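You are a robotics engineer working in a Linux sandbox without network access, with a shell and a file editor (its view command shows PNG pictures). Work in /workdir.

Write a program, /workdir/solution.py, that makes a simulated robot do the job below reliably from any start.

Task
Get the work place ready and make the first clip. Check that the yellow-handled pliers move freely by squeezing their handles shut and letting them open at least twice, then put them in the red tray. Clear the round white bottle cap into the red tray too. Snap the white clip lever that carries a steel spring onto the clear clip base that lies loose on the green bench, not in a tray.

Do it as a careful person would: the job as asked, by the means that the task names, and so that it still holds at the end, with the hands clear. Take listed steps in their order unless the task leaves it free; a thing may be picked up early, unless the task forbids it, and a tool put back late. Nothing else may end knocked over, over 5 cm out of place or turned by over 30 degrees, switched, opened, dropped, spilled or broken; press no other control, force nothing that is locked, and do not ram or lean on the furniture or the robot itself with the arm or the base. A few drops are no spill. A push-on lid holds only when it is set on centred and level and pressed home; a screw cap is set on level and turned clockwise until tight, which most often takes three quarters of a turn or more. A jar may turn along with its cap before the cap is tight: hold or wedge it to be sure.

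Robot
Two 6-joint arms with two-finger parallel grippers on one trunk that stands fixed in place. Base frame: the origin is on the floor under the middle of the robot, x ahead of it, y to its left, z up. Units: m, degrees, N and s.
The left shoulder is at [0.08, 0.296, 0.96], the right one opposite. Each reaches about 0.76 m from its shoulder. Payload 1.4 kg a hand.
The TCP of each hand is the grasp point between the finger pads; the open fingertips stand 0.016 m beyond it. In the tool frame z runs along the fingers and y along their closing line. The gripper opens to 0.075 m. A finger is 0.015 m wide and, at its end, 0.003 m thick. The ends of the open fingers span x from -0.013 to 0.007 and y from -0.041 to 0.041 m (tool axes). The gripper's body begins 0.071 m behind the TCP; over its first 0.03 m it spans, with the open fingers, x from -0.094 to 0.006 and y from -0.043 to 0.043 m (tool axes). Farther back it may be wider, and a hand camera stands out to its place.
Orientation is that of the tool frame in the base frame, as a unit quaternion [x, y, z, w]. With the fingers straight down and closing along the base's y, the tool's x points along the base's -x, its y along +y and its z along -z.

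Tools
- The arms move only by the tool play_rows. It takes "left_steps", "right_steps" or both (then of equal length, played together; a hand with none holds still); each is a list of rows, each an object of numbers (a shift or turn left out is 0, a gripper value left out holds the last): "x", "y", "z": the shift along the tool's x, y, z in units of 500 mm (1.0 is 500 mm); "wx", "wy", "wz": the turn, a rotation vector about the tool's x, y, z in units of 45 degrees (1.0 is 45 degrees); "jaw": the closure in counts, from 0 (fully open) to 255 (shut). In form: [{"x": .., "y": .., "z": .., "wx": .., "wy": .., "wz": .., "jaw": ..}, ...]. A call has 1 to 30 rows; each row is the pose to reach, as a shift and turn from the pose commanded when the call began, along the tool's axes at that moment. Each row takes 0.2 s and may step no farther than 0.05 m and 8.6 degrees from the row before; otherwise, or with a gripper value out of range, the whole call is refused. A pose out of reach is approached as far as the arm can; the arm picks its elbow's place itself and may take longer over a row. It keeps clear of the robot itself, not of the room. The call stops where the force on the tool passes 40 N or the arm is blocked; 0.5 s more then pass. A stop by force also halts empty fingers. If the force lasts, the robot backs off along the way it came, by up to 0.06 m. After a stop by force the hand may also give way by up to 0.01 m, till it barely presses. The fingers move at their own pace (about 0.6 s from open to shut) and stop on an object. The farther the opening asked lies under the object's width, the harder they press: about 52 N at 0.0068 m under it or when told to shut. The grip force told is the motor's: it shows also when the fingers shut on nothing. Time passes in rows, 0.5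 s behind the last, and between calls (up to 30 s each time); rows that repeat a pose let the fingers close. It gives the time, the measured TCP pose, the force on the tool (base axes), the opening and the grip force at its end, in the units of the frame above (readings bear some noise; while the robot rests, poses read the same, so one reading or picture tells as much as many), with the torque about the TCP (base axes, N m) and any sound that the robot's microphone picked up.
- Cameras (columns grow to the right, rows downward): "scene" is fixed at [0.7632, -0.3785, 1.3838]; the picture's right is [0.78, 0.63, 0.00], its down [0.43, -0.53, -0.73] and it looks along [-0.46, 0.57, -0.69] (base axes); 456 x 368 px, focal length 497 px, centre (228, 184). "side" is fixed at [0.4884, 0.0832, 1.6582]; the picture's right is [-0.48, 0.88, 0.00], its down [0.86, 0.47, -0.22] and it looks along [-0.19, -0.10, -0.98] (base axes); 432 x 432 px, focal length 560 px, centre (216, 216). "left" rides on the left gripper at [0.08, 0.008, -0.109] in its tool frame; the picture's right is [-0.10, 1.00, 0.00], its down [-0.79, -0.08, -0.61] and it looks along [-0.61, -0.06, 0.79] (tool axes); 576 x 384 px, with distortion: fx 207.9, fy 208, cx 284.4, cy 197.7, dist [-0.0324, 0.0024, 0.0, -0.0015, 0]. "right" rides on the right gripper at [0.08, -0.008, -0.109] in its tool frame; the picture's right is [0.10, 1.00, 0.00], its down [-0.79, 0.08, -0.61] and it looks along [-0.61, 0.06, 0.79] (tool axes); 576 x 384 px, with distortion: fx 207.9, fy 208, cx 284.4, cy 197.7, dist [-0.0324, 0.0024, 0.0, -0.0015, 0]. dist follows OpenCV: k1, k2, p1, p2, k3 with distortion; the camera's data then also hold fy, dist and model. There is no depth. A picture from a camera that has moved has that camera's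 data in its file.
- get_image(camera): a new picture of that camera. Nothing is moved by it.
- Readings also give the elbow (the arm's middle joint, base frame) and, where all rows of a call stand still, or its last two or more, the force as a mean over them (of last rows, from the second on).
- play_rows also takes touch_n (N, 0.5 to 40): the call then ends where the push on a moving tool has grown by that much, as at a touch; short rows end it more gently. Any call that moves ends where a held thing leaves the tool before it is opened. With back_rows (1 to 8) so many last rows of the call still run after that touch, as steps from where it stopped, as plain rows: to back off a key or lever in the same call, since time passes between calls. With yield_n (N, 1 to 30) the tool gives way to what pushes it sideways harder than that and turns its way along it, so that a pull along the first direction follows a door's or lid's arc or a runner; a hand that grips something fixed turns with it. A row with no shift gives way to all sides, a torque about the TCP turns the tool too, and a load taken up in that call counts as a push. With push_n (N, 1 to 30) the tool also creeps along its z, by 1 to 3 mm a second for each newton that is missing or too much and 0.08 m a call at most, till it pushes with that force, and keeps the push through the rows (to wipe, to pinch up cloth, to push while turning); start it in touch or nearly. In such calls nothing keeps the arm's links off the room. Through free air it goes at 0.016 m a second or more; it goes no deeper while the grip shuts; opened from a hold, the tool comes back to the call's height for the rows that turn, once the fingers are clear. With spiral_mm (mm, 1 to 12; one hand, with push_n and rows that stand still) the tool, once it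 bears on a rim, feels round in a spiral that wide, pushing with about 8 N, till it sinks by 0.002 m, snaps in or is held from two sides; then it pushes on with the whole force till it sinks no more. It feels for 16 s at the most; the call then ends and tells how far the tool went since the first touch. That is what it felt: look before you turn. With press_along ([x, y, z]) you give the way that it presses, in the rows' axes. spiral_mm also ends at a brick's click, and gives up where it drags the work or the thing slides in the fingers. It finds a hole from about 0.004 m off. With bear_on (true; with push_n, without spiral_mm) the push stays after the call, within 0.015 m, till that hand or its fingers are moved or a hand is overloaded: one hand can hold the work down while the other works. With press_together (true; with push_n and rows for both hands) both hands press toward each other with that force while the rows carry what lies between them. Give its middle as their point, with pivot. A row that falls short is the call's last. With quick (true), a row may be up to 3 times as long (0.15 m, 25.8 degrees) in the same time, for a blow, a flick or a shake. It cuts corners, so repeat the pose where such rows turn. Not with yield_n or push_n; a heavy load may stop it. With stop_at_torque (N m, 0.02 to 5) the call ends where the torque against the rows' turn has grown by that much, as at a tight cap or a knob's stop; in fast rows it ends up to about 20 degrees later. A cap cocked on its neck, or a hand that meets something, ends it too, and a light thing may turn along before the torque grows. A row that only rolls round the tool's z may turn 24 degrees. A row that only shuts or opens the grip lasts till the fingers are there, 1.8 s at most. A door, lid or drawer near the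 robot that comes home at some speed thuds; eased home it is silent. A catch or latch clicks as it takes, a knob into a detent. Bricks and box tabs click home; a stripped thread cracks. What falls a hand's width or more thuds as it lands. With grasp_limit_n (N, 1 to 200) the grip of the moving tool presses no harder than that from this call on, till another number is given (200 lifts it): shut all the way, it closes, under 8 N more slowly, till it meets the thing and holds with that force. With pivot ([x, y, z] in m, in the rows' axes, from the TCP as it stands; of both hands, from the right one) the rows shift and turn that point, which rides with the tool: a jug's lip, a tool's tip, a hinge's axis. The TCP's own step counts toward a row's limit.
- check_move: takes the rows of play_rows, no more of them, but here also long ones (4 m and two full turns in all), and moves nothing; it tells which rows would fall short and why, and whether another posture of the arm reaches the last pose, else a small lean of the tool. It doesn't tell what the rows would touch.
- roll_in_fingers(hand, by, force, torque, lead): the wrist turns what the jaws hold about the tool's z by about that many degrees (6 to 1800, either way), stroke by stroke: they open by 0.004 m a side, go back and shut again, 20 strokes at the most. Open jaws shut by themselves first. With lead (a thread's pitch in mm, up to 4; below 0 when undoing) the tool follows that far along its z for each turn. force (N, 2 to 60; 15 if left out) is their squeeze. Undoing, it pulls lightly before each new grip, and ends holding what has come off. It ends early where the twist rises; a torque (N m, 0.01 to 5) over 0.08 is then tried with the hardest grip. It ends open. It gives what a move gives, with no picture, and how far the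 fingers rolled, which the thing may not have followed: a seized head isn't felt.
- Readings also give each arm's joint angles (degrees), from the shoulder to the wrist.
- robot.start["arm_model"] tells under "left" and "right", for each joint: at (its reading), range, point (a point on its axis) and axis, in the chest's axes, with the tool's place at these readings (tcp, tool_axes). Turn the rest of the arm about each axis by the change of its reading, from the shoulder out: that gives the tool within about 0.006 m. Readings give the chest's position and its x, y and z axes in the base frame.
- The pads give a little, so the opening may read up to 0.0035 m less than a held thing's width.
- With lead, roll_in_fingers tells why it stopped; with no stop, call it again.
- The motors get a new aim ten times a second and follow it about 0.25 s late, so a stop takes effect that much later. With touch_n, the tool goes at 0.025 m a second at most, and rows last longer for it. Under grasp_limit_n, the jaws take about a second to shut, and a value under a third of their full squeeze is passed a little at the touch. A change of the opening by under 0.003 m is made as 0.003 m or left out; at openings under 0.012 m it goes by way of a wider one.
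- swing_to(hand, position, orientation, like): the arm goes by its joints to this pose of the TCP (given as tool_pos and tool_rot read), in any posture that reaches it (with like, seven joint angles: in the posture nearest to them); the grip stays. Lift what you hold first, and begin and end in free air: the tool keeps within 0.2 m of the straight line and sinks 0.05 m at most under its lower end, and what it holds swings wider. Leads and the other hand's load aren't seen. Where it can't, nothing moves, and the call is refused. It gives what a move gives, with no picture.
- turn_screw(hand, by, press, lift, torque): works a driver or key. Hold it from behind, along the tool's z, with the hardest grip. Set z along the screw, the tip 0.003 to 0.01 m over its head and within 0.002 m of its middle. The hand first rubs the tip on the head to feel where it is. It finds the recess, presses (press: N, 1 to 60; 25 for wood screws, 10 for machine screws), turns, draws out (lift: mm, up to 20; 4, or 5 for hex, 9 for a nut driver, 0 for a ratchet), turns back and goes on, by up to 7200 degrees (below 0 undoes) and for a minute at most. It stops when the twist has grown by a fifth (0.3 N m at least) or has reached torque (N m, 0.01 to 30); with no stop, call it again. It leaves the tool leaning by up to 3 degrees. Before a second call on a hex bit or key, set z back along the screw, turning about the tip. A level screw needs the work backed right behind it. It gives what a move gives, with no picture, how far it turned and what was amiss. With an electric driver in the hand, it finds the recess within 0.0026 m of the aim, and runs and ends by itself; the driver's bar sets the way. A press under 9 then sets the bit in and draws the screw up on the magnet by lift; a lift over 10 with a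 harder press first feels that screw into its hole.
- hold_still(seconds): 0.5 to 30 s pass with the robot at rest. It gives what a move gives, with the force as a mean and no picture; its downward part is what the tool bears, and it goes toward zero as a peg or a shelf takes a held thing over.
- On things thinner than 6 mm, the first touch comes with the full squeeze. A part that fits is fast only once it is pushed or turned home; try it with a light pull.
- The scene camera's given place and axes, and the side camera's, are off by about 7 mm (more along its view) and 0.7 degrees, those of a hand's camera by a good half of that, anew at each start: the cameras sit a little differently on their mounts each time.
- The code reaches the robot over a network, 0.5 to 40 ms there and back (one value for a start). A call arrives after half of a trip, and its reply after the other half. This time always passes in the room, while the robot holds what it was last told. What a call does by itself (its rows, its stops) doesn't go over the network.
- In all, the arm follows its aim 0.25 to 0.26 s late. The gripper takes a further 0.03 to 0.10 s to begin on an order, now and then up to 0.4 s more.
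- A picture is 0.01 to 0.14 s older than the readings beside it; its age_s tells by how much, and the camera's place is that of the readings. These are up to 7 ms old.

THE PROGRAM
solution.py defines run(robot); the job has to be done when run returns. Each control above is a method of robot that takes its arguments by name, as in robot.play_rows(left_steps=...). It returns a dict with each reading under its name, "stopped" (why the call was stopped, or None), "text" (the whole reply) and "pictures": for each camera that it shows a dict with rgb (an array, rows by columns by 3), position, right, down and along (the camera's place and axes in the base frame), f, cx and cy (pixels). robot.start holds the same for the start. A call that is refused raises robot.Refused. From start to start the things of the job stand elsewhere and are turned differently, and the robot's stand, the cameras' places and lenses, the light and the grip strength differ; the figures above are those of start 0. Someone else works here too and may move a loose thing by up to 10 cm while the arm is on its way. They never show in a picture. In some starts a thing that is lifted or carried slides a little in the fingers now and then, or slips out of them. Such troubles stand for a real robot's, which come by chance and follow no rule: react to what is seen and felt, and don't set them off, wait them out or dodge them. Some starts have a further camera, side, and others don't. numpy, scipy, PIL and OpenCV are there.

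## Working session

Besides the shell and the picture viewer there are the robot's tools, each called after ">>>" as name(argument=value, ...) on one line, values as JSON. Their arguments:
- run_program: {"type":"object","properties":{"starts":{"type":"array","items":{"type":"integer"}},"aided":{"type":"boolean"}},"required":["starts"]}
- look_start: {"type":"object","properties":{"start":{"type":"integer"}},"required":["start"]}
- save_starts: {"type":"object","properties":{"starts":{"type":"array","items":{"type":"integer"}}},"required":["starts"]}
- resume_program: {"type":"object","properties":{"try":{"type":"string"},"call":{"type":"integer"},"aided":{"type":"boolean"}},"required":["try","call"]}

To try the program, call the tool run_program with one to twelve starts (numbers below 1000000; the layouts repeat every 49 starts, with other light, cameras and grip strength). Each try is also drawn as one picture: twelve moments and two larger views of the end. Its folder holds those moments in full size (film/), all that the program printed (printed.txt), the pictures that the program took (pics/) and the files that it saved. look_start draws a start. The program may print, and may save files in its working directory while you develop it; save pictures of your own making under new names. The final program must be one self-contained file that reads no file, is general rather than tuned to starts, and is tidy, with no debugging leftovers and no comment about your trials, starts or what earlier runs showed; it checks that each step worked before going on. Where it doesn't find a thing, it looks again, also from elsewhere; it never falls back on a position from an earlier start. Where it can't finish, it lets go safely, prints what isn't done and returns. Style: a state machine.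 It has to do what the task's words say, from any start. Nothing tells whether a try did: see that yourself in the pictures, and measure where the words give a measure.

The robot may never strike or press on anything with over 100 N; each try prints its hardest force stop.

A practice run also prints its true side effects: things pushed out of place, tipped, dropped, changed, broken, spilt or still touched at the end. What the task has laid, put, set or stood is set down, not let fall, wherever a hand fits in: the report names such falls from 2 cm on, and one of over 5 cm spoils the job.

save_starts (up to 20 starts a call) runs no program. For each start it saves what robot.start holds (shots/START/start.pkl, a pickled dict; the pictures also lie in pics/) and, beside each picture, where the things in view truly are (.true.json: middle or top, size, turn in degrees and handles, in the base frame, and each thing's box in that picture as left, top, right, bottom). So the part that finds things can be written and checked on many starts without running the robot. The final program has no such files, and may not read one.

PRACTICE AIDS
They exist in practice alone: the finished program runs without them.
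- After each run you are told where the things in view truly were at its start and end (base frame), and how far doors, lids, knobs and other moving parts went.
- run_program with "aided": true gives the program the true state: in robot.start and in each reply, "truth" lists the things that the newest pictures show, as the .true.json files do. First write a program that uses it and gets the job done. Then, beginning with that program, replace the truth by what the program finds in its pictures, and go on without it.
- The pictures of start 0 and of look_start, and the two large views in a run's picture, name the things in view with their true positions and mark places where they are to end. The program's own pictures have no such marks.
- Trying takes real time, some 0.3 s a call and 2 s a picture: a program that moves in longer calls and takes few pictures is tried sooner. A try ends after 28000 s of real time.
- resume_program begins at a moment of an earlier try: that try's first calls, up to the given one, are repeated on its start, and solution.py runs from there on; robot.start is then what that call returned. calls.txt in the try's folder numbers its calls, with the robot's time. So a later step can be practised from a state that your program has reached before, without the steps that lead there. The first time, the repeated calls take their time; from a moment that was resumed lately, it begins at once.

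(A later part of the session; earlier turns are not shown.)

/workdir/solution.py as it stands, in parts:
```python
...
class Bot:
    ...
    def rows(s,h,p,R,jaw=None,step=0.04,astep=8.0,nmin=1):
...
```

View /workdir/dev/a.png

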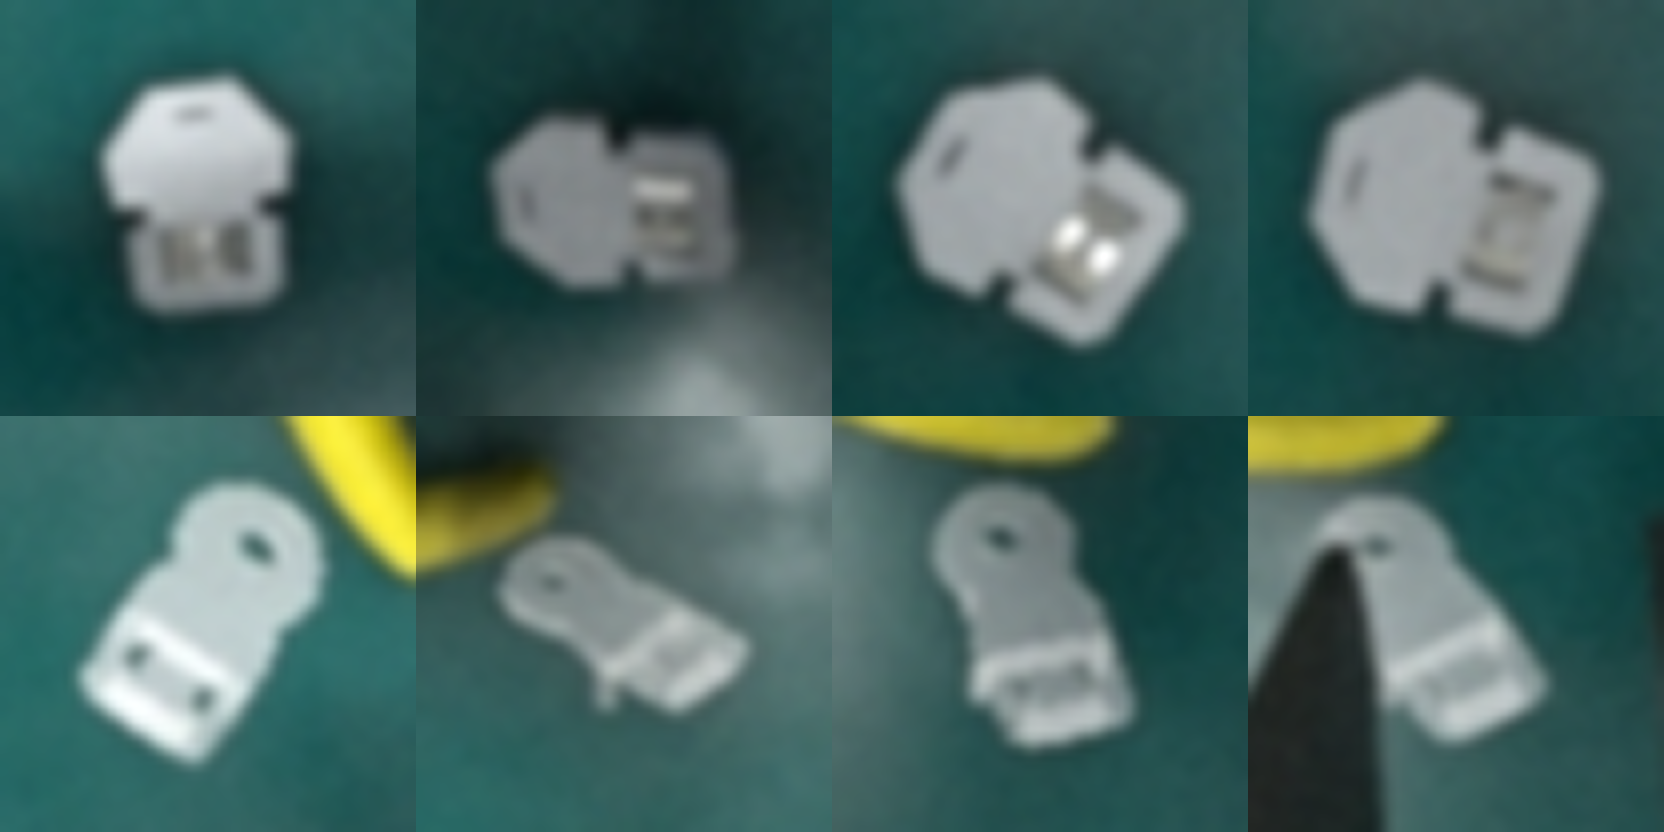

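```bash
cd /workdir; cat > dev/kin_fit.py <<'E'
import pickle, numpy as np
from scipy.spatial.transform import Rotation as Rot
def fk(m,q):
    T=np.eye(4); out=[]
    for i in range(7):
        a=np.array(m['axis'][i]); p=np.array(m['point'][i])
        out.append((T[:3,:3]@p+T[:3,3],T[:3,:3]@a))
        if np.linalg.norm(a)<.5: continue
        R=Rot.from_rotvec(a/np.linalg.norm(a)*np.radians(q[i]-m['at'][i])).as_matrix()
        M=np.eye(4); M[:3,:3]=R; M[:3,3]=p-R@p; T=T@M
    return T[:3,:3]@np.array(m['tcp'])+T[:3,3], T[:3,:3]@np.array(m['tool_axes']).T, out
np.set_printoptions(precision=4,suppress=True)
for i in [0,5]:
  s=pickle.load(open(f'shots/{i}/start.pkl','rb'))
  for h in ['left','right']:
    p,R,o=fk(s['arm_model'][h],[0,0,0,90,90,90,0])
    print(h,p,R.T.ravel()); 
    for a in o: print('  ',*a)
L=pickle.load(open('runs/004_start0/log.pkl','rb'))
m=L[0][2]['arm_model']['left']
for n,k,r in L:
    if 'left_tool_pos' in r:
        p,R,o=fk(m,r['left_joint angles']); print((p+[0,0,0.9598]-r['left_tool_pos'])*1000, Rot.from_matrix(R@Rot.from_quat(r['left_tool_rot']).as_matrix().T).as_rotvec(degrees=True))
E
python3 dev/kin_fit.py
```

```text
left [0.281  0.3    0.0837] [-1.     -0.0001 -0.0001 -0.0001  1.     -0.      0.0001 -0.     -1.    ]
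   [ 0.06    0.3    -0.0409] [ 0.  0. -1.]
   [ 0.0799  0.3    -0.    ] [-0.      1.0001  0.    ]
   [ 0.0799  0.3    -0.    ] [0. 0. 0.]
   [0.08   0.2999 0.264 ] [-0.      1.0001 -0.    ]
   [0.325 0.3   0.324] [-0.      1.0001 -0.    ]
   [0.3645 0.3    0.25  ] [ 1.     -0.      0.0001]
   [0.325  0.3    0.2147] [-0.0001  0.      1.    ]
right [ 0.281  -0.3     0.0837] [-1.     -0.      0.0001 -0.      1.     -0.     -0.0001 -0.     -1.    ]
   [ 0.06   -0.3    -0.0409] [0. 0. 1.]
   [ 0.08 -0.3  -0.  ] [-0.  1.  0.]
   [ 0.08 -0.3  -0.  ] [0. 0. 0.]
   [ 0.0799 -0.3     0.264 ] [-0.  1.  0.]
   [ 0.325  -0.2999  0.324 ] [-0.  1.  0.]
   [ 0.3645 -0.3     0.25  ] [-1. -0.  0.]
   [ 0.325  -0.3     0.2147] [-0.0001 -0.     -1.    ]
left [0.2809 0.3    0.0837] [-1.      0.0001  0.0003  0.0002  1.     -0.     -0.0003 -0.     -1.    ]
   [ 0.06    0.3    -0.0409] [ 0.  0. -1.]
   [0.08   0.2999 0.    ] [0.0001 1.     0.    ]
   [0.08   0.2999 0.    ] [0. 0. 0.]
   [0.08  0.3   0.264] [0.0001 1.     0.    ]
   [0.3251 0.2999 0.3239] [0.0001 1.     0.    ]
   [0.3645 0.2999 0.2499] [ 1.     -0.0001 -0.0002]
   [0.325  0.3    0.2146] [0.0003 0.     1.    ]
right [ 0.281  -0.3001  0.0837] [-1.      0.0001  0.0001  0.0001  1.      0.     -0.0001  0.     -1.    ]
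   [ 0.06   -0.3    -0.0409] [0. 0. 1.]
   [ 0.08 -0.3   0.  ] [0. 1. 0.]
   [ 0.08 -0.3   0.  ] [0. 0. 0.]
   [ 0.08   -0.2999  0.264 ] [0. 1. 0.]
   [ 0.325 -0.3    0.324] [0. 1. 0.]
   [ 0.3645 -0.3     0.25  ] [-1.      0.      0.0001]
   [ 0.3251 -0.3     0.2147] [-0.0001  0.     -1.    ]
[-0.0594 -0.1065 -0.4137] [-0.0546  0.1191  0.0042]
[ 0.0705  0.4628 -0.7533] [0.0454 0.0884 0.0031]
[ 0.1963  0.2766 -0.1079] [ 0.0062 -0.0491  0.0196]
[ 0.1847 -0.2264 -0.3431] [-0.0399 -0.1153  0.0955]
[-0.2413  0.129  -0.0804] [-0.0081 -0.0431  0.1114]
[ 0.2986  0.2851 -0.0746] [-0.0411 -0.0467  0.0321]
[ 0.1401  0.1096 -0.2603] [-0.042   0.068   0.0348]
[-0.2553  0.0879 -0.3368] [0.0611 0.0854 0.0673]
[0.0516 0.1181 0.2324] [-0.0204 -0.0661  0.0591]
[ 0.1023 -0.6097  0.0851] [-0.0213 -0.0536 -0.015 ]
[ 0.1194  0.2845 -0.6029] [ 0.0486 -0.0189 -0.0273]
[-0.3276 -0.0062 -0.7469] [-0.0268  0.0679  0.0345]
[-0.2352 -0.1684 -0.0116] [-0.0658 -0.025  -0.0026]
```

```bash
cd /workdir; cat > dev/err0.py <<'E'
import pickle, json, numpy as np, cv2
from scipy.spatial.transform import Rotation as Rot
from scipy.optimize import least_squares
np.set_printoptions(precision=1,suppress=True)
def proj(c,P,w=np.zeros(3),t=np.zeros(3)):
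    R=Rot.from_rotvec(w).as_matrix()@np.array([c['right'],c['down'],c['along']]).T
    q=(P-c['position']-t)@R; x=q[:,0]/q[:,2]; y=q[:,1]/q[:,2]
    if 'dist' in c:
        k1,k2,p1,p2,k3=c['dist']; r2=x*x+y*y; g=1+k1*r2+k2*r2*r2
        x,y=x*g+2*p1*x*y+p2*(r2+2*x*x),y*g+p1*(r2+2*y*y)+2*p2*x*y
    return np.c_[x*c['f']+c['cx'],y*c.get('fy',c['f'])+c['cy']]
for i in range(0,24):
    s=pickle.load(open(f'shots/{i}/start.pkl','rb'))
    o=''
    for cam in ['left','right','scene']:
        c=s['pictures'][cam]
        T=[t for t in json.load(open(f'shots/{i}/pics/000_{cam}.true.json'))['things'] if 'box' in t and t['name'] in('white bottle cap','clear clip base','sprung white clip lever','clip thumb lever','finished spring clip','red reject tray','pliers handle')]
        if len(T)<3: o+=' | --'; continue
        P=np.array([t['centre'] for t in T]); B=np.array([t['box'] for t in T]); U=(B[:,:2]+B[:,2:])/2
        wt=np.array([0.3 if t['name'] in('red reject tray','pliers handle') else 1 for t in T])[:,None]
        f=lambda x:np.r_[((proj(c,P,x[:3],x[3:])-U)*wt).ravel(),x[3:]/0.008]
        r=least_squares(f,np.zeros(6))
        o+=' | %s n%d raw %s rot %s t %s rms %.1f'%(cam[0],len(T),(proj(c,P)-U).mean(0),np.degrees(r.x[:3]),r.x[3:]*1000,np.sqrt((r.fun**2).mean())) if cam!='scene' else ' | s raw %s'%(proj(c,P)-U).mean(0)
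    print(i,o)
E
python3 dev/err0.py
```

```text
0  | l n4 raw [ 6. -4.] rot [1.6 0.5 0.3] t [-0.4 -1.8 -1.1] rms 0.3 | r n4 raw [-1.9  6.9] rot [-0.1 -2.  -0.8] t [-0.5  0.6 -0.4] rms 0.2 | s raw [-3. -3.]
1  | l n4 raw [6.5 4.9] rot [-1.7  2.   7.1] t [ 6.1 -7.7 -3.3] rms 0.6 | r n4 raw [-2.   6.3] rot [ 0.3 -1.6 -0.4] t [ 3.3  0.4 -4.1] rms 0.4 | s raw [-2.1 -7.7]
2  | l n5 raw [5.7 5.6] rot [ 1.1 -2.   0.2] t [-1.4  0.5 -2.4] rms 0.5 | r n5 raw [-1.4 -4.5] rot [-2.3  0.8  0.6] t [ 2.4 11.2 -4.3] rms 1.0 | s raw [3.1 9.3]
3  | l n6 raw [-0.1 -5.2] rot [ 4.3  0.8 -6. ] t [ 7.5  1.  -1. ] rms 0.6 | r n5 raw [4.9 9.9] rot [ 2.6 -2.2 -0.7] t [-2.9 -1.1  1.1] rms 0.3 | s raw [  0.4 -13.1]
4  | l n6 raw [-3.   2.3] rot [-2.  -0.   0.3] t [ 4.5  0.4 -3.6] rms 0.6 | r n5 raw [-5.5 -8.9] rot [-5.8  0.9  3.7] t [ 2.7  0.1 -1.2] rms 0.4 | s raw [ 1.9 -2.6]
5  | l n9 raw [-3.2 -2.4] rot [ 3.6  0.5 -5.7] t [0.2 7.3 7.5] rms 0.7 | r n8 raw [-4.3 -0.8] rot [-3.  -0.6  2.1] t [ 1.6 -3.7  2.7] rms 0.5 | s raw [-1.9  1.7]
6  | l n9 raw [-3.5  9.9] rot [-1.  -2.8 -0.2] t [-2.7 -1.7 -0.5] rms 0.4 | r n6 raw [-12.6 -11.3] rot [-4.1  2.6 -0.3] t [ 3.  -0.7  0.8] rms 0.5 | s raw [ 5.1 -1.7]
7  | l n6 raw [13.8 -3.7] rot [2.8 1.2 1.6] t [ 8.1  0.3 -5.7] rms 0.9 | r n4 raw [-8.4 -5.2] rot [-1.7  1.5 -0.7] t [ 5.1  1.1 -3.7] rms 0.7 | s raw [6.2 4.3]
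8  | l n9 raw [4.5 0.7] rot [-0.2  0.2  1.3] t [-1.8  3.3  5.1] rms 0.7 | r n6 raw [2.8 0. ] rot [-0.9 -1.1  2.1] t [-6.1 -0.7  1.8] rms 0.5 | s raw [8.  1.2]
9  | l n7 raw [  3.1 -12.3] rot [ 2.1  3.1 -1.7] t [ 7.5  1.6 -2.8] rms 0.7 | r n5 raw [-6.7 -7. ] rot [-3.3  0.8  0.5] t [-5.3  0.1  4.2] rms 0.5 | s raw [5.3 0.9]
10  | l n7 raw [-8.   7.5] rot [-3.3 -1.9 -0.2] t [-6.2  3.   0.8] rms 0.5 | r n8 raw [5.3 5.2] rot [ 1.1 -1.4  0.9] t [-0.9  0.6  0.2] rms 0.3 | s raw [-8.9 -0.7]
11  | l n8 raw [ 4.7 -3.1] rot [-0.1  1.2  0.6] t [ 10.5   1.7 -10.2] rms 0.9 | r n7 raw [-10.1  -5. ] rot [-1.5  2.2 -2.7] t [ 0.7 -0.2  2.6] rms 0.6 | s raw [11.7  3.5]
12  | l n5 raw [ 2.1 -9. ] rot [ 2.4 -1.7 -2.9] t [ 3.1 -4.9  0.4] rms 0.9 | r n6 raw [ 0.2 -0.3] rot [-1.3 -0.4  2.3] t [ 2.9 -0.5 -1. ] rms 0.5 | s raw [-0.1  2.5]
13  | l n5 raw [ 5.7 -8.5] rot [ 3.   3.  -0.4] t [10.6 -6.3 -3.3] rms 1.7 | r n3 raw [-6.3 -8.9] rot [-2.8  1.7  1.2] t [ 1.2 -1.  -0.9] rms 0.6 | s raw [ 1.1 -3.8]
14  | l n4 raw [ 1.9 -2. ] rot [ 0.9 -0.3 -0.9] t [-1.6  1.9 -0.4] rms 0.4 | r n7 raw [5.6 1.8] rot [ 0.2 -0.3  1.5] t [-0.8  1.9  4.1] rms 0.3 | s raw [ 3.7 -0.4]
15  | l n6 raw [ 4.8 11.2] rot [-1.2  0.2  2.9] t [ 1.9 -5.4  0.5] rms 0.5 | r n4 raw [-3.3  9.3] rot [ 1.1 -1.5 -1.8] t [ 2.2 -0.7 -3.2] rms 0.6 | s raw [-3.8  1. ]
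16  | l n3 raw [3.8 1.9] rot [-1.4 -0.4  3.2] t [-2.   0.   1.6] rms 0.3 | r n3 raw [-8.  -6.5] rot [-1.7  1.6 -1.4] t [ 0.2  0.9 -0.7] rms 0.1 | s raw [ 1.9 -3. ]
17  | l n7 raw [ 9.7 -8.8] rot [2.6 2.7 0.4] t [10.8  1.4 -5.3] rms 0.8 | r n6 raw [-9.  -9.8] rot [-2.6  2.5  0.4] t [10.3  0.6 -6. ] rms 0.6 | s raw [ 2.9 -6.1]
18  | l n10 raw [-5.8 -1.5] rot [-1.3  0.5 -0.5] t [ 1.  -3.7 -2.5] rms 0.7 | r n8 raw [8.  9.4] rot [ 0.8 -3.   2. ] t [-3.6  1.   2.3] rms 0.5 | s raw [-1.2  8.3]
19  | l n4 raw [1.3 2.1] rot [ 0.2 -0.8 -0.9] t [-2.8  4.4 -0.4] rms 0.9 | r n5 raw [-6.8  4.2] rot [ 1.5  0.1 -4. ] t [ 8.4  2.9 -5.5] rms 0.7 | s raw [ 0.5 -2.3]
20  | l n10 raw [ 5.1 -7.3] rot [ 1.7  1.9 -0. ] t [ 4.4  1.3 -3.4] rms 0.6 | r n10 raw [7.3 8.3] rot [ 2.9 -1.6  0.6] t [ 1.2 -1.4 -2.1] rms 0.7 | s raw [-4.4 -2. ]
21  | l n7 raw [-5.4  2.9] rot [ 1.2 -1.7 -3.6] t [ 2.3 -2.6 -2.9] rms 0.6 | r n6 raw [-0.9 10.4] rot [ 0.5 -2.5 -1. ] t [0.7 3.  0.6] rms 0.4 | s raw [-2.2 -0.9]
22  | l n7 raw [4.  8.4] rot [-1.7 -2.1  0.9] t [  4.2   4.4 -13.3] rms 1.7 | r n7 raw [3.1 0.8] rot [-0.9 -0.5  2.4] t [ 7.7  0.6 -3.9] rms 0.6 | s raw [ 2.7 -2.4]
23  | l n7 raw [6.5 0.9] rot [-2.4  0.9  5.4] t [ 1.5 -4.2 -3.2] rms 0.4 | r n7 raw [ 3.6 -0.1] rot [-0.1 -0.4  2.1] t [-2.7 -4.1  2.8] rms 0.5 | s raw [ 1.6 -1.2]
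```

```bash
cd /workdir; cat > dev/lib0.py <<'E'
import numpy as np, cv2, pickle, time
from scipy.spatial.transform import Rotation as Rot
np.set_printoptions(precision=2,suppress=True,linewidth=200)
FLIP=np.diag([-1.,1.,-1.])
def rv(v): return Rot.from_rotvec(np.asarray(v,float),degrees=True).as_matrix()
def ang(R): return Rot.from_matrix(R).as_rotvec(degrees=True)
def down(yaw=0.0, tilt=0.0):
    """fingers down; tilt>0 leans the hand toward its camera"""
    return rv([0,0,yaw])@rv([0,-tilt,0])@FLIP
ROOT={'left':np.array([0.06,0.3,0.9598]),'right':np.array([0.06,-0.3,0.9598])}
FORE=np.hypot(.245,.06); FA=np.degrees(np.arctan2(.06,.245))
def ik(h,p,R):
    W=p-0.044*R[:,0]-0.1663*R[:,2]-ROOT[h]
    hd=np.degrees(np.arctan2(W[1],W[0]))
    phi,a,r=Rot.from_matrix(rv([0,0,-hd])@R@FLIP).as_euler('YXZ',degrees=True)
    u=np.hypot(W[0],W[1])-0.02+0.074*np.sin(np.radians(phi)); v=W[2]+0.074*np.cos(np.radians(phi))
    d=np.hypot(u,v); c=(d*d-.264**2-FORE**2)/(2*.264*FORE)
    if abs(c)>1: return None
    e=np.arccos(c)
    q2=np.degrees(np.arctan2(u,v)-np.arctan2(FORE*np.sin(e),.264+FORE*np.cos(e)))
    q4=np.degrees(e)+FA
    return np.array([hd,q2,q4,phi+180-q2-q4,a,r])
def fk(h,q):
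    hd,q2,q4,q5,a,r=q; Rz=rv([0,0,hd]); phi=q2+q4+q5-180
    W=ROOT[h]+Rz@(np.array([.02,0,0])+rv([0,q2,0])@[0,0,.264]+rv([0,q2+q4-90,0])@[.245,0,.06]+rv([0,phi,0])@[0,0,-.074])
    R=Rz@rv([0,phi,0])@rv([a,0,0])@rv([0,0,r])@FLIP
    return W+0.044*R[:,0]+0.1663*R[:,2],R
def okq(q): return q is not None and q[2]>25 and abs(q[3])<86 and abs(q[4])<80 and abs(q[5])<115 and q[1]<115
class Bot:
    def __init__(s,robot):
        s.r=robot; s.last=robot.start; s.log=[('start',{},robot.start)]; s.n=0
        s.cmd={h:s.pose(h) for h in ROOT}
    def call(s,name,**k):
        r=getattr(s.r,name)(**k)
        s.log.append((name,k,r))
        if 'left_tool_pos' in r: s.last=r
        s.n+=1
        return r
    def pose(s,h):
        return np.array(s.last[h+'_tool_pos']),Rot.from_quat(s.last[h+'_tool_rot']).as_matrix()
    def play(s,h,poses,jaw=None,**k):
        for i in range(0,len(poses),30):
            p0,R0=s.cmd[h]; rows=[]
            for p,R in poses[i:i+30]:
                row=dict(zip(['x','y','z','wx','wy','wz'],[float(v) for v in np.r_[R0.T@(p-p0)/0.5,ang(R0.T@R)/45]]))
                if jaw is not None: row['jaw']=jaw
                rows.append(row)
            r=s.call('play_rows',**{h+'_steps':rows},**k)
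            s.cmd[h]=poses[i:i+30][-1]
            if r['stopped'] or 'out of reach' in r['text'] or 'push_n' in k:
                s.cmd[h]=s.pose(h); print('   !!',r['stopped'],[l for l in r['text'].split('\n') if 'reach' in l]); break
        return r
    def line(s,h,p,R,step=0.04,astep=8,n=1):
        p0,R0=s.cmd[h]; w=ang(R0.T@R)
        n=max(n,int(np.ceil(max(np.linalg.norm(p-p0)/step,np.linalg.norm(w)/astep))))
        return [(p0+(p-p0)*i/n,R0@rv(w*i/n)) for i in range(1,n+1)]
    def jline(s,h,p,R):
        q0=ik(h,*s.cmd[h]); q1=ik(h,p,R); n=1
        while True:
            P=[fk(h,q0+(q1-q0)*i/n) for i in range(n+1)]
            if all(np.linalg.norm(a[0]-b[0])<.045 and np.linalg.norm(ang(a[1].T@b[1]))<8 for a,b in zip(P,P[1:])): return P[1:]
            n+=1
    def err(s,h,p,R):
        p1,R1=s.pose(h); return (p1-p)*1000,ang(R1@R.T)
    def go(s,h,p,R,jaw=None,hold=0,**k):
        P=s.jline(h,np.array(p,float),R)
        r=s.play(h,P+P[-1:]*hold,jaw,**k)
        return r
    def pic(s,c):
        return s.call('get_image',camera=c)
    def save(s):
        pickle.dump(s.log,open('log.pkl','wb'))
def truth(r,name):
    for t in r['truth']:
        if t['name']==name: return t
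E
cat > dev/e2.py <<'E'
def run(robot):
    b=Bot(robot); h='left'
    rng=np.random.default_rng(0)
    try:
        p=np.array([0.42,0.08,0.86]); R=down(-20)
        r=b.go(h,p,R); print(b.err(h,p,R))
        for ax in range(3):
            print('axis',ax)
            for d in [1,1,1,1,1,1,-1,-1,-1,-1,-1,-1,-1,-1,.4,.4,.4,.4,.4,.4,.4]:
                p=p+np.eye(3)[ax]*d*1e-3
                r=b.play(h,[(p,R)]); e=b.err(h,p,R); print(d,b.pose(h)[0]*1000,e[0],e[1],r[h+'_ft_force'])
        k=0
        while k<36:
            p=rng.uniform([.33,-.05,.84],[.55,.13,.92]); R=rv([*rng.uniform(-15,15,2),0])@down(rng.uniform(-130,80),8)
            if not okq(ik(h,p,R)): continue
            k+=1
            r=b.go(h,p,R,hold=1); e=b.err(h,p,R); print(ik(h,p,R),e[0],e[1],r[h+'_ft_force'])
            b.pic(h)
    finally:
        b.save()
E
cat dev/lib0.py dev/e2.py > solution.py; python3 -c "
exec(open('/workdir/dev/lib0.py').read())
L=pickle.load(open('runs/004_start0/log.pkl','rb'))
for n,k,r in L[:6]:
    if 'left_tool_pos' in r:
      for h in ROOT:
        p,R=np.array(r[h+'_tool_pos']),Rot.from_quat(r[h+'_tool_rot']).as_matrix(); q=ik(h,p,R); print(q,r[h+'_joint angles'],(fk(h,q)[0]-p)*1000)
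"
```

```text
[-12.12   8.43  85.37  85.99  -0.42  12.13] [12.1, 8.5, 0.0, 85.4, 86.0, 89.5, 12.1] [-0.  0.  0.]
[ 42.51  14.4   80.14  85.56   0.4  -42.28] [42.5, 14.4, 0.0, 80.1, 85.5, 89.7, 42.4] [ 0. -0.  0.]
[-16.35  54.77  52.38  72.26  -0.42  16.35] [16.3, 54.9, 0.0, 52.3, 72.3, 89.6, 16.3] [-0.  0.  0.]
[ 42.47  14.39  80.15  85.56   0.4  -42.36] [42.5, 14.4, 0.0, 80.1, 85.5, 89.7, 42.4] [-0. -0.  0.]
[-16.43  56.03  50.64  73.47   0.08  16.32] [16.4, 56.0, 0.0, 50.7, 73.4, 90.1, 16.3] [-0.  0. -0.]
[ 42.49  14.38  80.16  85.56   0.4  -42.26] [42.5, 14.4, 0.0, 80.1, 85.5, 89.7, 42.4] [0. 0. 0.]
[-14.09  52.98  67.39  56.75   1.1   57.9 ] [14.1, 52.9, 0.0, 67.6, 56.5, 91.1, 58.0] [ 0. -0.  0.]
[ 42.49  14.38  80.16  85.56   0.4  -42.26] [42.5, 14.4, 0.0, 80.1, 85.5, 89.7, 42.4] [0. 0. 0.]
[-13.91  51.54  70.24  54.96   0.39  58.2 ] [13.9, 51.4, 0.0, 70.5, 54.8, 90.4, 58.3] [-0. -0. -0.]
[ 42.47  14.39  80.15  85.56   0.4  -42.36] [42.5, 14.4, 0.0, 80.1, 85.5, 89.7, 42.4] [-0. -0.  0.]
```

>>> run_program(starts=[3], aided=true)

```text
start 3: the program ran to its end; ended at 140 s after 136 calls; force stops 0; side effects: none; picture: runs/005_start3/film.png
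truly, at the start (base frame, m): pliers handle middle [0.347, 0.143, 0.755], turned to -0.0 degrees (shut 0.0, open 18.0); long-nose pliers middle [0.325, 0.157, 0.755], turned -109.0 degrees; reject tray top [0.491, -0.026, 0.754], turned -140.0 degrees; white bottle cap middle [0.576, -0.099, 0.755], turned -50.0 degrees; clear clip base middle [0.419, 0.057, 0.753], turned 157.0 degrees; sprung white clip lever middle [0.416, 0.161, 0.754], turned -135.0 degrees; red reject tray middle [0.491, -0.026, 0.764], turned -140.0 degrees; press lever middle [0.277, 0.531, 0.911], turned to -0.0 degrees (shut 0.0, open 42.0); small blue basket middle [0.548, 0.371, 0.801], turned 151.0 degrees; clip thumb lever middle [0.601, 0.073, 0.758], turned to -0.0 degrees (shut 0.0, open 8.0); spring press middle [0.281, 0.536, 0.789], turned 135.0 degrees; clip thumb lever middle [0.638, 0.107, 0.758], turned to -0.0 degrees (shut 0.0, open 8.0); finished spring clip middle [0.636, 0.105, 0.757], turned -132.0 degrees
truly, at the end (base frame, m): pliers handle middle [0.347, 0.143, 0.755], turned to -0.0 degrees (shut 0.0, open 18.0); long-nose pliers middle [0.325, 0.157, 0.755], turned -109.0 degrees; reject tray top [0.491, -0.026, 0.754], turned -140.0 degrees; white bottle cap middle [0.576, -0.099, 0.755], turned -50.0 degrees; clear clip base middle [0.419, 0.057, 0.753], turned 157.0 degrees; red reject tray middle [0.491, -0.026, 0.764], turned -140.0 degrees; clip thumb lever middle [0.601, 0.073, 0.758], turned to -0.0 degrees (shut 0.0, open 8.0); finished spring clip middle [0.599, 0.072, 0.757], turned -159.0 degrees; clip thumb lever middle [0.635, 0.039, 0.758], turned to -0.0 degrees (shut 0.0, open 8.0); sprung white clip lever middle [0.416, 0.161, 0.754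], turned -135.0 degrees; finished spring clip middle [0.634, 0.037, 0.757], turned -127.0 degrees; clip thumb lever middle [0.666, 0.009, 0.758], turned to -0.0 degrees (shut 0.0, open 8.0); yellow parts tray middle [0.653, 0.059, 0.759], turned 135.0 degrees; finished spring clip middle [0.665, 0.006, 0.757], turned -99.0 degrees; clip thumb lever middle [0.638, 0.107, 0.758], turned to -0.0 degrees (shut 0.0, open 8.0); finished spring clip middle [0.636, 0.105, 0.757], turned -132.0 degrees
truly, parts that move: pliers handle turns from 0 (shut) to 18 (open) degrees: -0 at the start, -0 to -0 on the way, -0 at the end; press lever turns from 0 (shut) to 42 (open) degrees: -0 at the start, -0 to -0 on the way, -0 at the end; clip thumb lever turns from 0 (shut) to 8 (open) degrees: -0 at the start, -0 to -0 on the way, -0 at the end; clip thumb lever turns from 0 (shut) to 8 (open) degrees: -0 at the start, -0 to -0 on the way, -0 at the end; clip thumb lever turns from 0 (shut) to 8 (open) degrees: -0 at the start, -0 to -0 on the way, -0 at the end; clip thumb lever turns from 0 (shut) to 8 (open) degrees: -0 at the start, -0 to -0 on the way, -0 at the end; clip thumb lever turns from 0 (shut) to 8 (open) degrees: -0 at the start, -0 to -0 on the way, -0 at the end; clip thumb lever turns from 0 (shut) to 8 (open) degrees: -0 at the start, -0 to -0 on the way, -0 at the end
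.65  7.29] [-1.48 -0.59 -0.95] [0.6, -0.6, 0.6]
   !! None ['left hand out of reach, approached as far as the arm can: row 6 (row 6: the arm would meet the other arm; short by 0.022 m and 8.0 degrees)']
[-42.61  49.55  47.45  71.08  19.22  73.28] [-9.86 34.09 -0.56] [  2.36   2.56 -16.38] [-4.3, 5.5, -1.6]
[-25.13  41.    63.84  64.69  -5.26  52.68] [ 0.31 -2.3  -1.39] [ 0.74 -0.25  0.21] [-1.5, 0.4, 0.4]
   !! None ['left hand out of reach, approached as far as the arm can: row 8 (row 8: the arm would meet the other arm; short by 0.005 m and 4.0 degrees)']
[-47.75  35.94  88.52  43.95  13.61  -1.63] [20.01  6.15  5.27] [-5.94  4.22 18.4 ] [1.4, -0.1, -0.8]
   !! None ['left hand out of reach, approached as far as the arm can: row 1 (row 1: the arm would meet the other arm; short by 0.01 m and 7.0 degrees)']
[-52.47  46.18  55.36  75.75  -2.94 -43.09] [ 41.92  64.24 -58.91] [ -3.59 -10.17  66.44] [1.5, -2.6, -1.6]
[-26.19  30.04  84.02  66.76  -1.55  22.86] [ 0.15 -1.64 -0.57] [ 0.13 -0.71 -0.68] [4.4, -2.3, 1.5]
[-29.41  49.4   65.18  60.47   6.18 -33.04] [-0.63 -2.16 10.38] [-0.76 -0.98  0.18] [-5.5, 4.5, -0.5]
[-37.93  31.76  85.36  53.68 -15.41 -91.43] [1.39 0.36 2.29] [ 0.29 -0.29  0.2 ] [4.0, -2.9, 0.2]
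[-36.99  56.03  46.69  60.82  -9.98  -0.92] [-1.75 -5.29 11.19] [-0.98 -1.05 -1.21] [-7.7, 5.0, -1.0]
[-34.3   56.09  51.55  82.61  15.41  77.75] [-1.22 -5.93  4.78] [-0.75 -0.52 -0.76] [0.6, -0.8, -0.3]
[-28.94  29.56  80.61  51.45  -1.74 -18.83] [-1.98 -3.18  1.94] [ 0.23 -0.39 -0.08] [3.7, -2.6, -0.3]
[-31.98  33.37  82.56  72.67 -14.59 -80.29] [ 3.46 -1.53  8.65] [-0.61 -1.69  0.32] [-0.5, 0.3, 1.2]
[-29.08  62.85  33.52  67.17   0.5   85.68] [-2.71 -4.97 12.63] [-0.75 -1.   -1.34] [-7.1, 3.7, -1.0]
[-30.62  47.87  64.6   50.36  14.91  48.32] [-1.43 -1.43 -1.1 ] [-0.18  0.44 -0.04] [-1.7, 2.4, -2.0]
[-25.08  41.16  69.82  48.92  -5.94  17.56] [-1.49 -3.79 -0.01] [-0.   -0.4  -0.24] [9.3, -4.4, 0.9]
[-19.35  29.07  83.23  60.25  -6.02  36.6 ] [ 0.68 -5.06  2.  ] [-0.14 -0.69 -0.76] [4.6, -1.8, 0.2]
   !! None ['left hand out of reach, approached as far as the arm can: row 9 (row 9: the arm would meet the other arm; short by 0.007 m and 5.0 degrees)']
[-50.3   43.3   64.57  71.38   7.38 -30.05] [20.06 45.83 10.23] [-8.35  0.51 34.96] [-7.9, 7.4, -2.0]
[-30.86  42.97  69.56  53.47  -7.67 -95.47] [-0.69 -3.7   2.37] [ 0.68 -0.77 -0.39] [-0.5, -0.8, 0.1]
[-35.96  54.33  38.94  70.6  -10.04  -9.25] [0.41 0.1  1.96] [ 0.44 -0.77 -0.54] [-9.6, 7.4, -2.8]
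```

```bash
cd /workdir; head -68 runs/005_start3/printed.txt; python3 -c "
import cv2,numpy as np,glob
fs=sorted(glob.glob('runs/005_start3/pics/*_left.png'))[1:13]
ims=[cv2.resize(cv2.imread(f),None,fx=.8,fy=.8) for f in fs]
cv2.imwrite('dev/a.png',np.vstack([np.hstack(ims[i:i+4]) for i in (0,4,8)]))
"
```

```text
(array([-2.4,  4.8,  2.6]), array([ 0.19, -0.27,  0.55]))
axis 0
1 [420.9  82.9 863.1] [-0.1  2.9  3.1] [-0.01 -0.7   0.55] [-0.2, 0.4, -0.3]
1 [421.1  83.  862.9] [-0.9  3.   2.9] [-0.01 -0.7   0.42] [-5.7, 4.6, -0.8]
1 [422.6  82.1 863.3] [-0.4  2.1  3.3] [-0.01 -0.7   0.42] [-7.7, 5.1, -0.3]
1 [423.7  81.  863.3] [-0.3  1.   3.3] [-0.01 -0.7   0.42] [-2.9, 2.2, 0.1]
1 [425.1  80.6 863.1] [0.1 0.6 3.1] [-0.01 -0.7   0.42] [-6.2, 3.7, -1.1]
1 [425.8  80.1 863.2] [-0.2  0.1  3.2] [-0.01 -0.7   0.42] [-6.1, 3.8, -1.5]
-1 [425.9  79.8 863.3] [ 0.9 -0.2  3.3] [-0.01 -0.7   0.42] [-3.1, 2.0, -0.3]
-1 [425.9  79.5 863.2] [ 1.9 -0.5  3.2] [-0.01 -0.7   0.42] [6.9, -2.8, 0.8]
-1 [425.7  79.7 862.9] [ 2.7 -0.3  2.9] [ 0.01 -0.58  0.42] [2.0, -1.2, 1.2]
-1 [423.7  80.6 861. ] [1.7 0.6 1. ] [ 0.19 -0.27  0.42] [4.7, -0.6, 0.1]
-1 [421.7  81.1 858.9] [ 0.7  1.1 -1.1] [0.47 0.03 0.3 ] [3.9, -2.8, -0.1]
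-1 [420.3  81.2 857.3] [ 0.3  1.2 -2.7] [0.51 0.26 0.19] [4.9, -3.6, 0.8]
-1 [418.7  81.8 856.5] [-0.3  1.8 -3.5] [0.55 0.48 0.19] [6.8, -2.9, -0.3]
-1 [418.6  81.8 856.5] [ 0.6  1.8 -3.5] [0.55 0.48 0.19] [6.4, -2.1, -0.8]
0.4 [418.2  82.  855.5] [-0.2  2.  -4.5] [0.55 0.48 0.19] [5.4, -2.2, 0.4]
0.4 [418.6  81.8 855.4] [-0.2  1.8 -4.6] [0.53 0.37 0.19] [4.7, -2.4, 1.0]
0.4 [418.2  82.1 855.3] [-1.   2.1 -4.7] [0.55 0.48 0.19] [-0.8, 2.1, -0.9]
0.4 [418.3  82.  855.4] [-1.3  2.  -4.6] [0.53 0.37 0.19] [0.9, -0.7, 0.0]
0.4 [418.2  82.  855.5] [-1.8  2.  -4.5] [0.55 0.48 0.19] [-0.4, 0.5, -1.1]
0.4 [419.2  81.3 856.7] [-1.2  1.3 -3.3] [0.49 0.15 0.19] [-2.3, 1.6, -1.4]
0.4 [419.2  81.2 856.7] [-1.6  1.2 -3.3] [0.49 0.15 0.19] [-1.5, 1.5, -2.0]
axis 1
1 [420.   81.8 856.9] [-0.8  0.8 -3.1] [0.47 0.03 0.19] [-1.3, 1.7, -1.5]
1 [420.3  81.9 857. ] [-0.5 -0.1 -3. ] [0.47 0.03 0.19] [1.4, -1.2, -0.4]
1 [420.9  82.2 857.1] [ 0.1 -0.8 -2.9] [ 0.45 -0.08  0.19] [2.6, -2.2, 0.7]
1 [420.8  82.6 857.1] [-0.  -1.4 -2.9] [0.47 0.03 0.19] [5.5, -3.2, 0.6]
1 [419.4  84.  855.3] [-1.4 -1.  -4.7] [0.53 0.37 0.19] [4.7, -4.7, 1.2]
1 [419.4  84.4 855.5] [-1.4 -1.6 -4.5] [0.42 0.39 0.19] [0.7, -1.0, -0.2]
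-1 [419.4  84.2 855.5] [-1.4 -0.8 -4.5] [0.42 0.39 0.19] [2.9, -2.0, -0.5]
-1 [418.9  84.5 855.7] [-1.9  0.5 -4.3] [0.55 0.48 0.19] [-1.0, -0.2, -1.4]
-1 [419.1  82.8 856.7] [-1.7 -0.2 -3.3] [ 0.4   0.28 -0.04] [3.7, -2.2, -0.1]
-1 [419.5  83.  857.1] [-1.3  1.  -2.9] [ 0.4   0.28 -0.04] [-2.5, 1.8, -1.0]
-1 [420.4  81.8 858. ] [-0.4  0.8 -2. ] [ 0.25  0.07 -0.04] [-2.8, 1.8, -2.1]
-1 [421.7  81.  859.7] [ 0.9  1.  -0.3] [ 0.19 -0.27 -0.04] [-3.5, 2.5, -1.8]
-1 [421.5  80.6 859.7] [ 0.7  1.6 -0.3] [ 0.19 -0.27 -0.04] [-3.4, 1.6, -0.5]
-1 [421.4  80.3 859.9] [ 0.6  2.3 -0.1] [ 0.19 -0.27 -0.04] [-3.6, 2.3, 0.2]
0.4 [421.5  80.2 859.9] [ 0.7  1.8 -0.1] [ 0.19 -0.27 -0.04] [-2.8, 2.2, -0.9]
0.4 [421.5  80.3 860. ] [0.7 1.5 0. ] [ 0.19 -0.27 -0.04] [-2.4, 2.6, 0.0]
0.4 [421.5  80.2 860. ] [0.7 1.  0. ] [ 0.19 -0.27 -0.04] [-2.7, 2.6, -0.5]
0.4 [421.9  80.4 859.9] [ 1.1  0.8 -0.1] [ 0.07 -0.25 -0.04] [-2.0, 1.9, -0.1]
0.4 [421.7  80.7 860. ] [0.9 0.7 0. ] [ 0.19 -0.27 -0.04] [-1.8, 2.7, -0.9]
0.4 [421.7  80.8 860.2] [0.9 0.4 0.2] [ 0.07 -0.25  0.08] [-0.5, 0.3, 0.0]
0.4 [421.7  80.8 860.2] [0.9 0.  0.2] [ 0.07 -0.25  0.08] [0.4, 0.2, -0.1]
axis 2
1 [421.7  80.8 860.2] [ 0.9  0.  -0.8] [ 0.07 -0.25  0.08] [-0.6, -0.4, -0.6]
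1 [420.9  81.3 860.3] [ 0.1  0.5 -1.7] [ 0.23 -0.04  0.08] [-0.4, 0.7, -0.4]
1 [420.8  81.2 860.3] [-0.   0.4 -2.7] [ 0.23 -0.04  0.08] [-0.4, 0.6, -1.2]
1 [419.9  81.7 860.6] [-0.9  0.9 -3.4] [0.27 0.19 0.08] [-5.6, 3.4, -1.6]
1 [420.6  81.4 862.6] [-0.2  0.6 -2.4] [0.25 0.07 0.08] [-3.2, 2.2, -1.8]
1 [420.3  81.4 863.4] [-0.5  0.6 -2.6] [0.27 0.19 0.08] [3.3, -1.5, -1.6]
-1 [420.5  81.4 863.1] [-0.3  0.6 -1.9] [0.27 0.19 0.08] [-0.6, 1.0, 0.1]
-1 [420.7  81.3 863. ] [-0.1  0.5 -1. ] [0.25 0.07 0.08] [-0.7, 1.6, -0.4]
-1 [420.8  81.2 862.9] [-0.   0.4 -0.1] [0.25 0.07 0.08] [0.1, 0.6, -0.1]
-1 [420.8  81.2 862.9] [-0.   0.4  0.9] [0.25 0.07 0.08] [-0.4, 0.6, 0.2]
-1 [421.9  80.6 862.8] [ 1.1 -0.2  1.8] [ 0.09 -0.13  0.08] [3.4, -2.0, 0.6]
-1 [421.5  81.  861. ] [0.7 0.2 1. ] [ 0.09 -0.13  0.08] [5.0, -3.1, 1.0]
-1 [421.5  80.6 860.7] [ 0.7 -0.2  1.7] [ 0.07 -0.25 -0.04] [1.2, -0.7, 0.2]
-1 [421.8  81.  860.7] [1.  0.2 2.7] [ 0.19 -0.27  0.08] [0.0, -0.7, 1.0]
0.4 [421.7  81.  860.7] [0.9 0.2 2.3] [ 0.19 -0.27  0.08] [0.9, -0.2, 0.6]
0.4 [421.7  81.  860.7] [0.9 0.2 1.9] [ 0.19 -0.27  0.08] [0.5, -1.7, 0.7]
0.4 [421.7  81.  860.7] [0.9 0.2 1.5] [ 0.19 -0.27  0.08] [1.7, -0.7, 0.1]
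0.4 [421.8  81.  860.9] [1.  0.2 1.3] [ 0.07 -0.25  0.08] [6.4, -4.1, 0.0]
0.4 [421.5  81.4 860.8] [0.7 0.6 0.8] [ 0.21 -0.15  0.08] [-2.7, 1.4, -0.5]
0.4 [421.6  81.3 860.8] [0.8 0.5 0.4] [ 0.21 -0.15  0.08] [-1.3, 0.1, -0.1]
0.4 [421.6  81.3 860.8] [0.8 0.5 0. ] [ 0.21 -0.15  0.08] [-1.2, 0.2, -0.6]
[-28.4   64.17  39.71  77.51  -9.23  89.87] [ 0.87 -1.26  3.92] [ 0.08 -0.95 -0.68] [-12.3, 6.2, -1.1]
```

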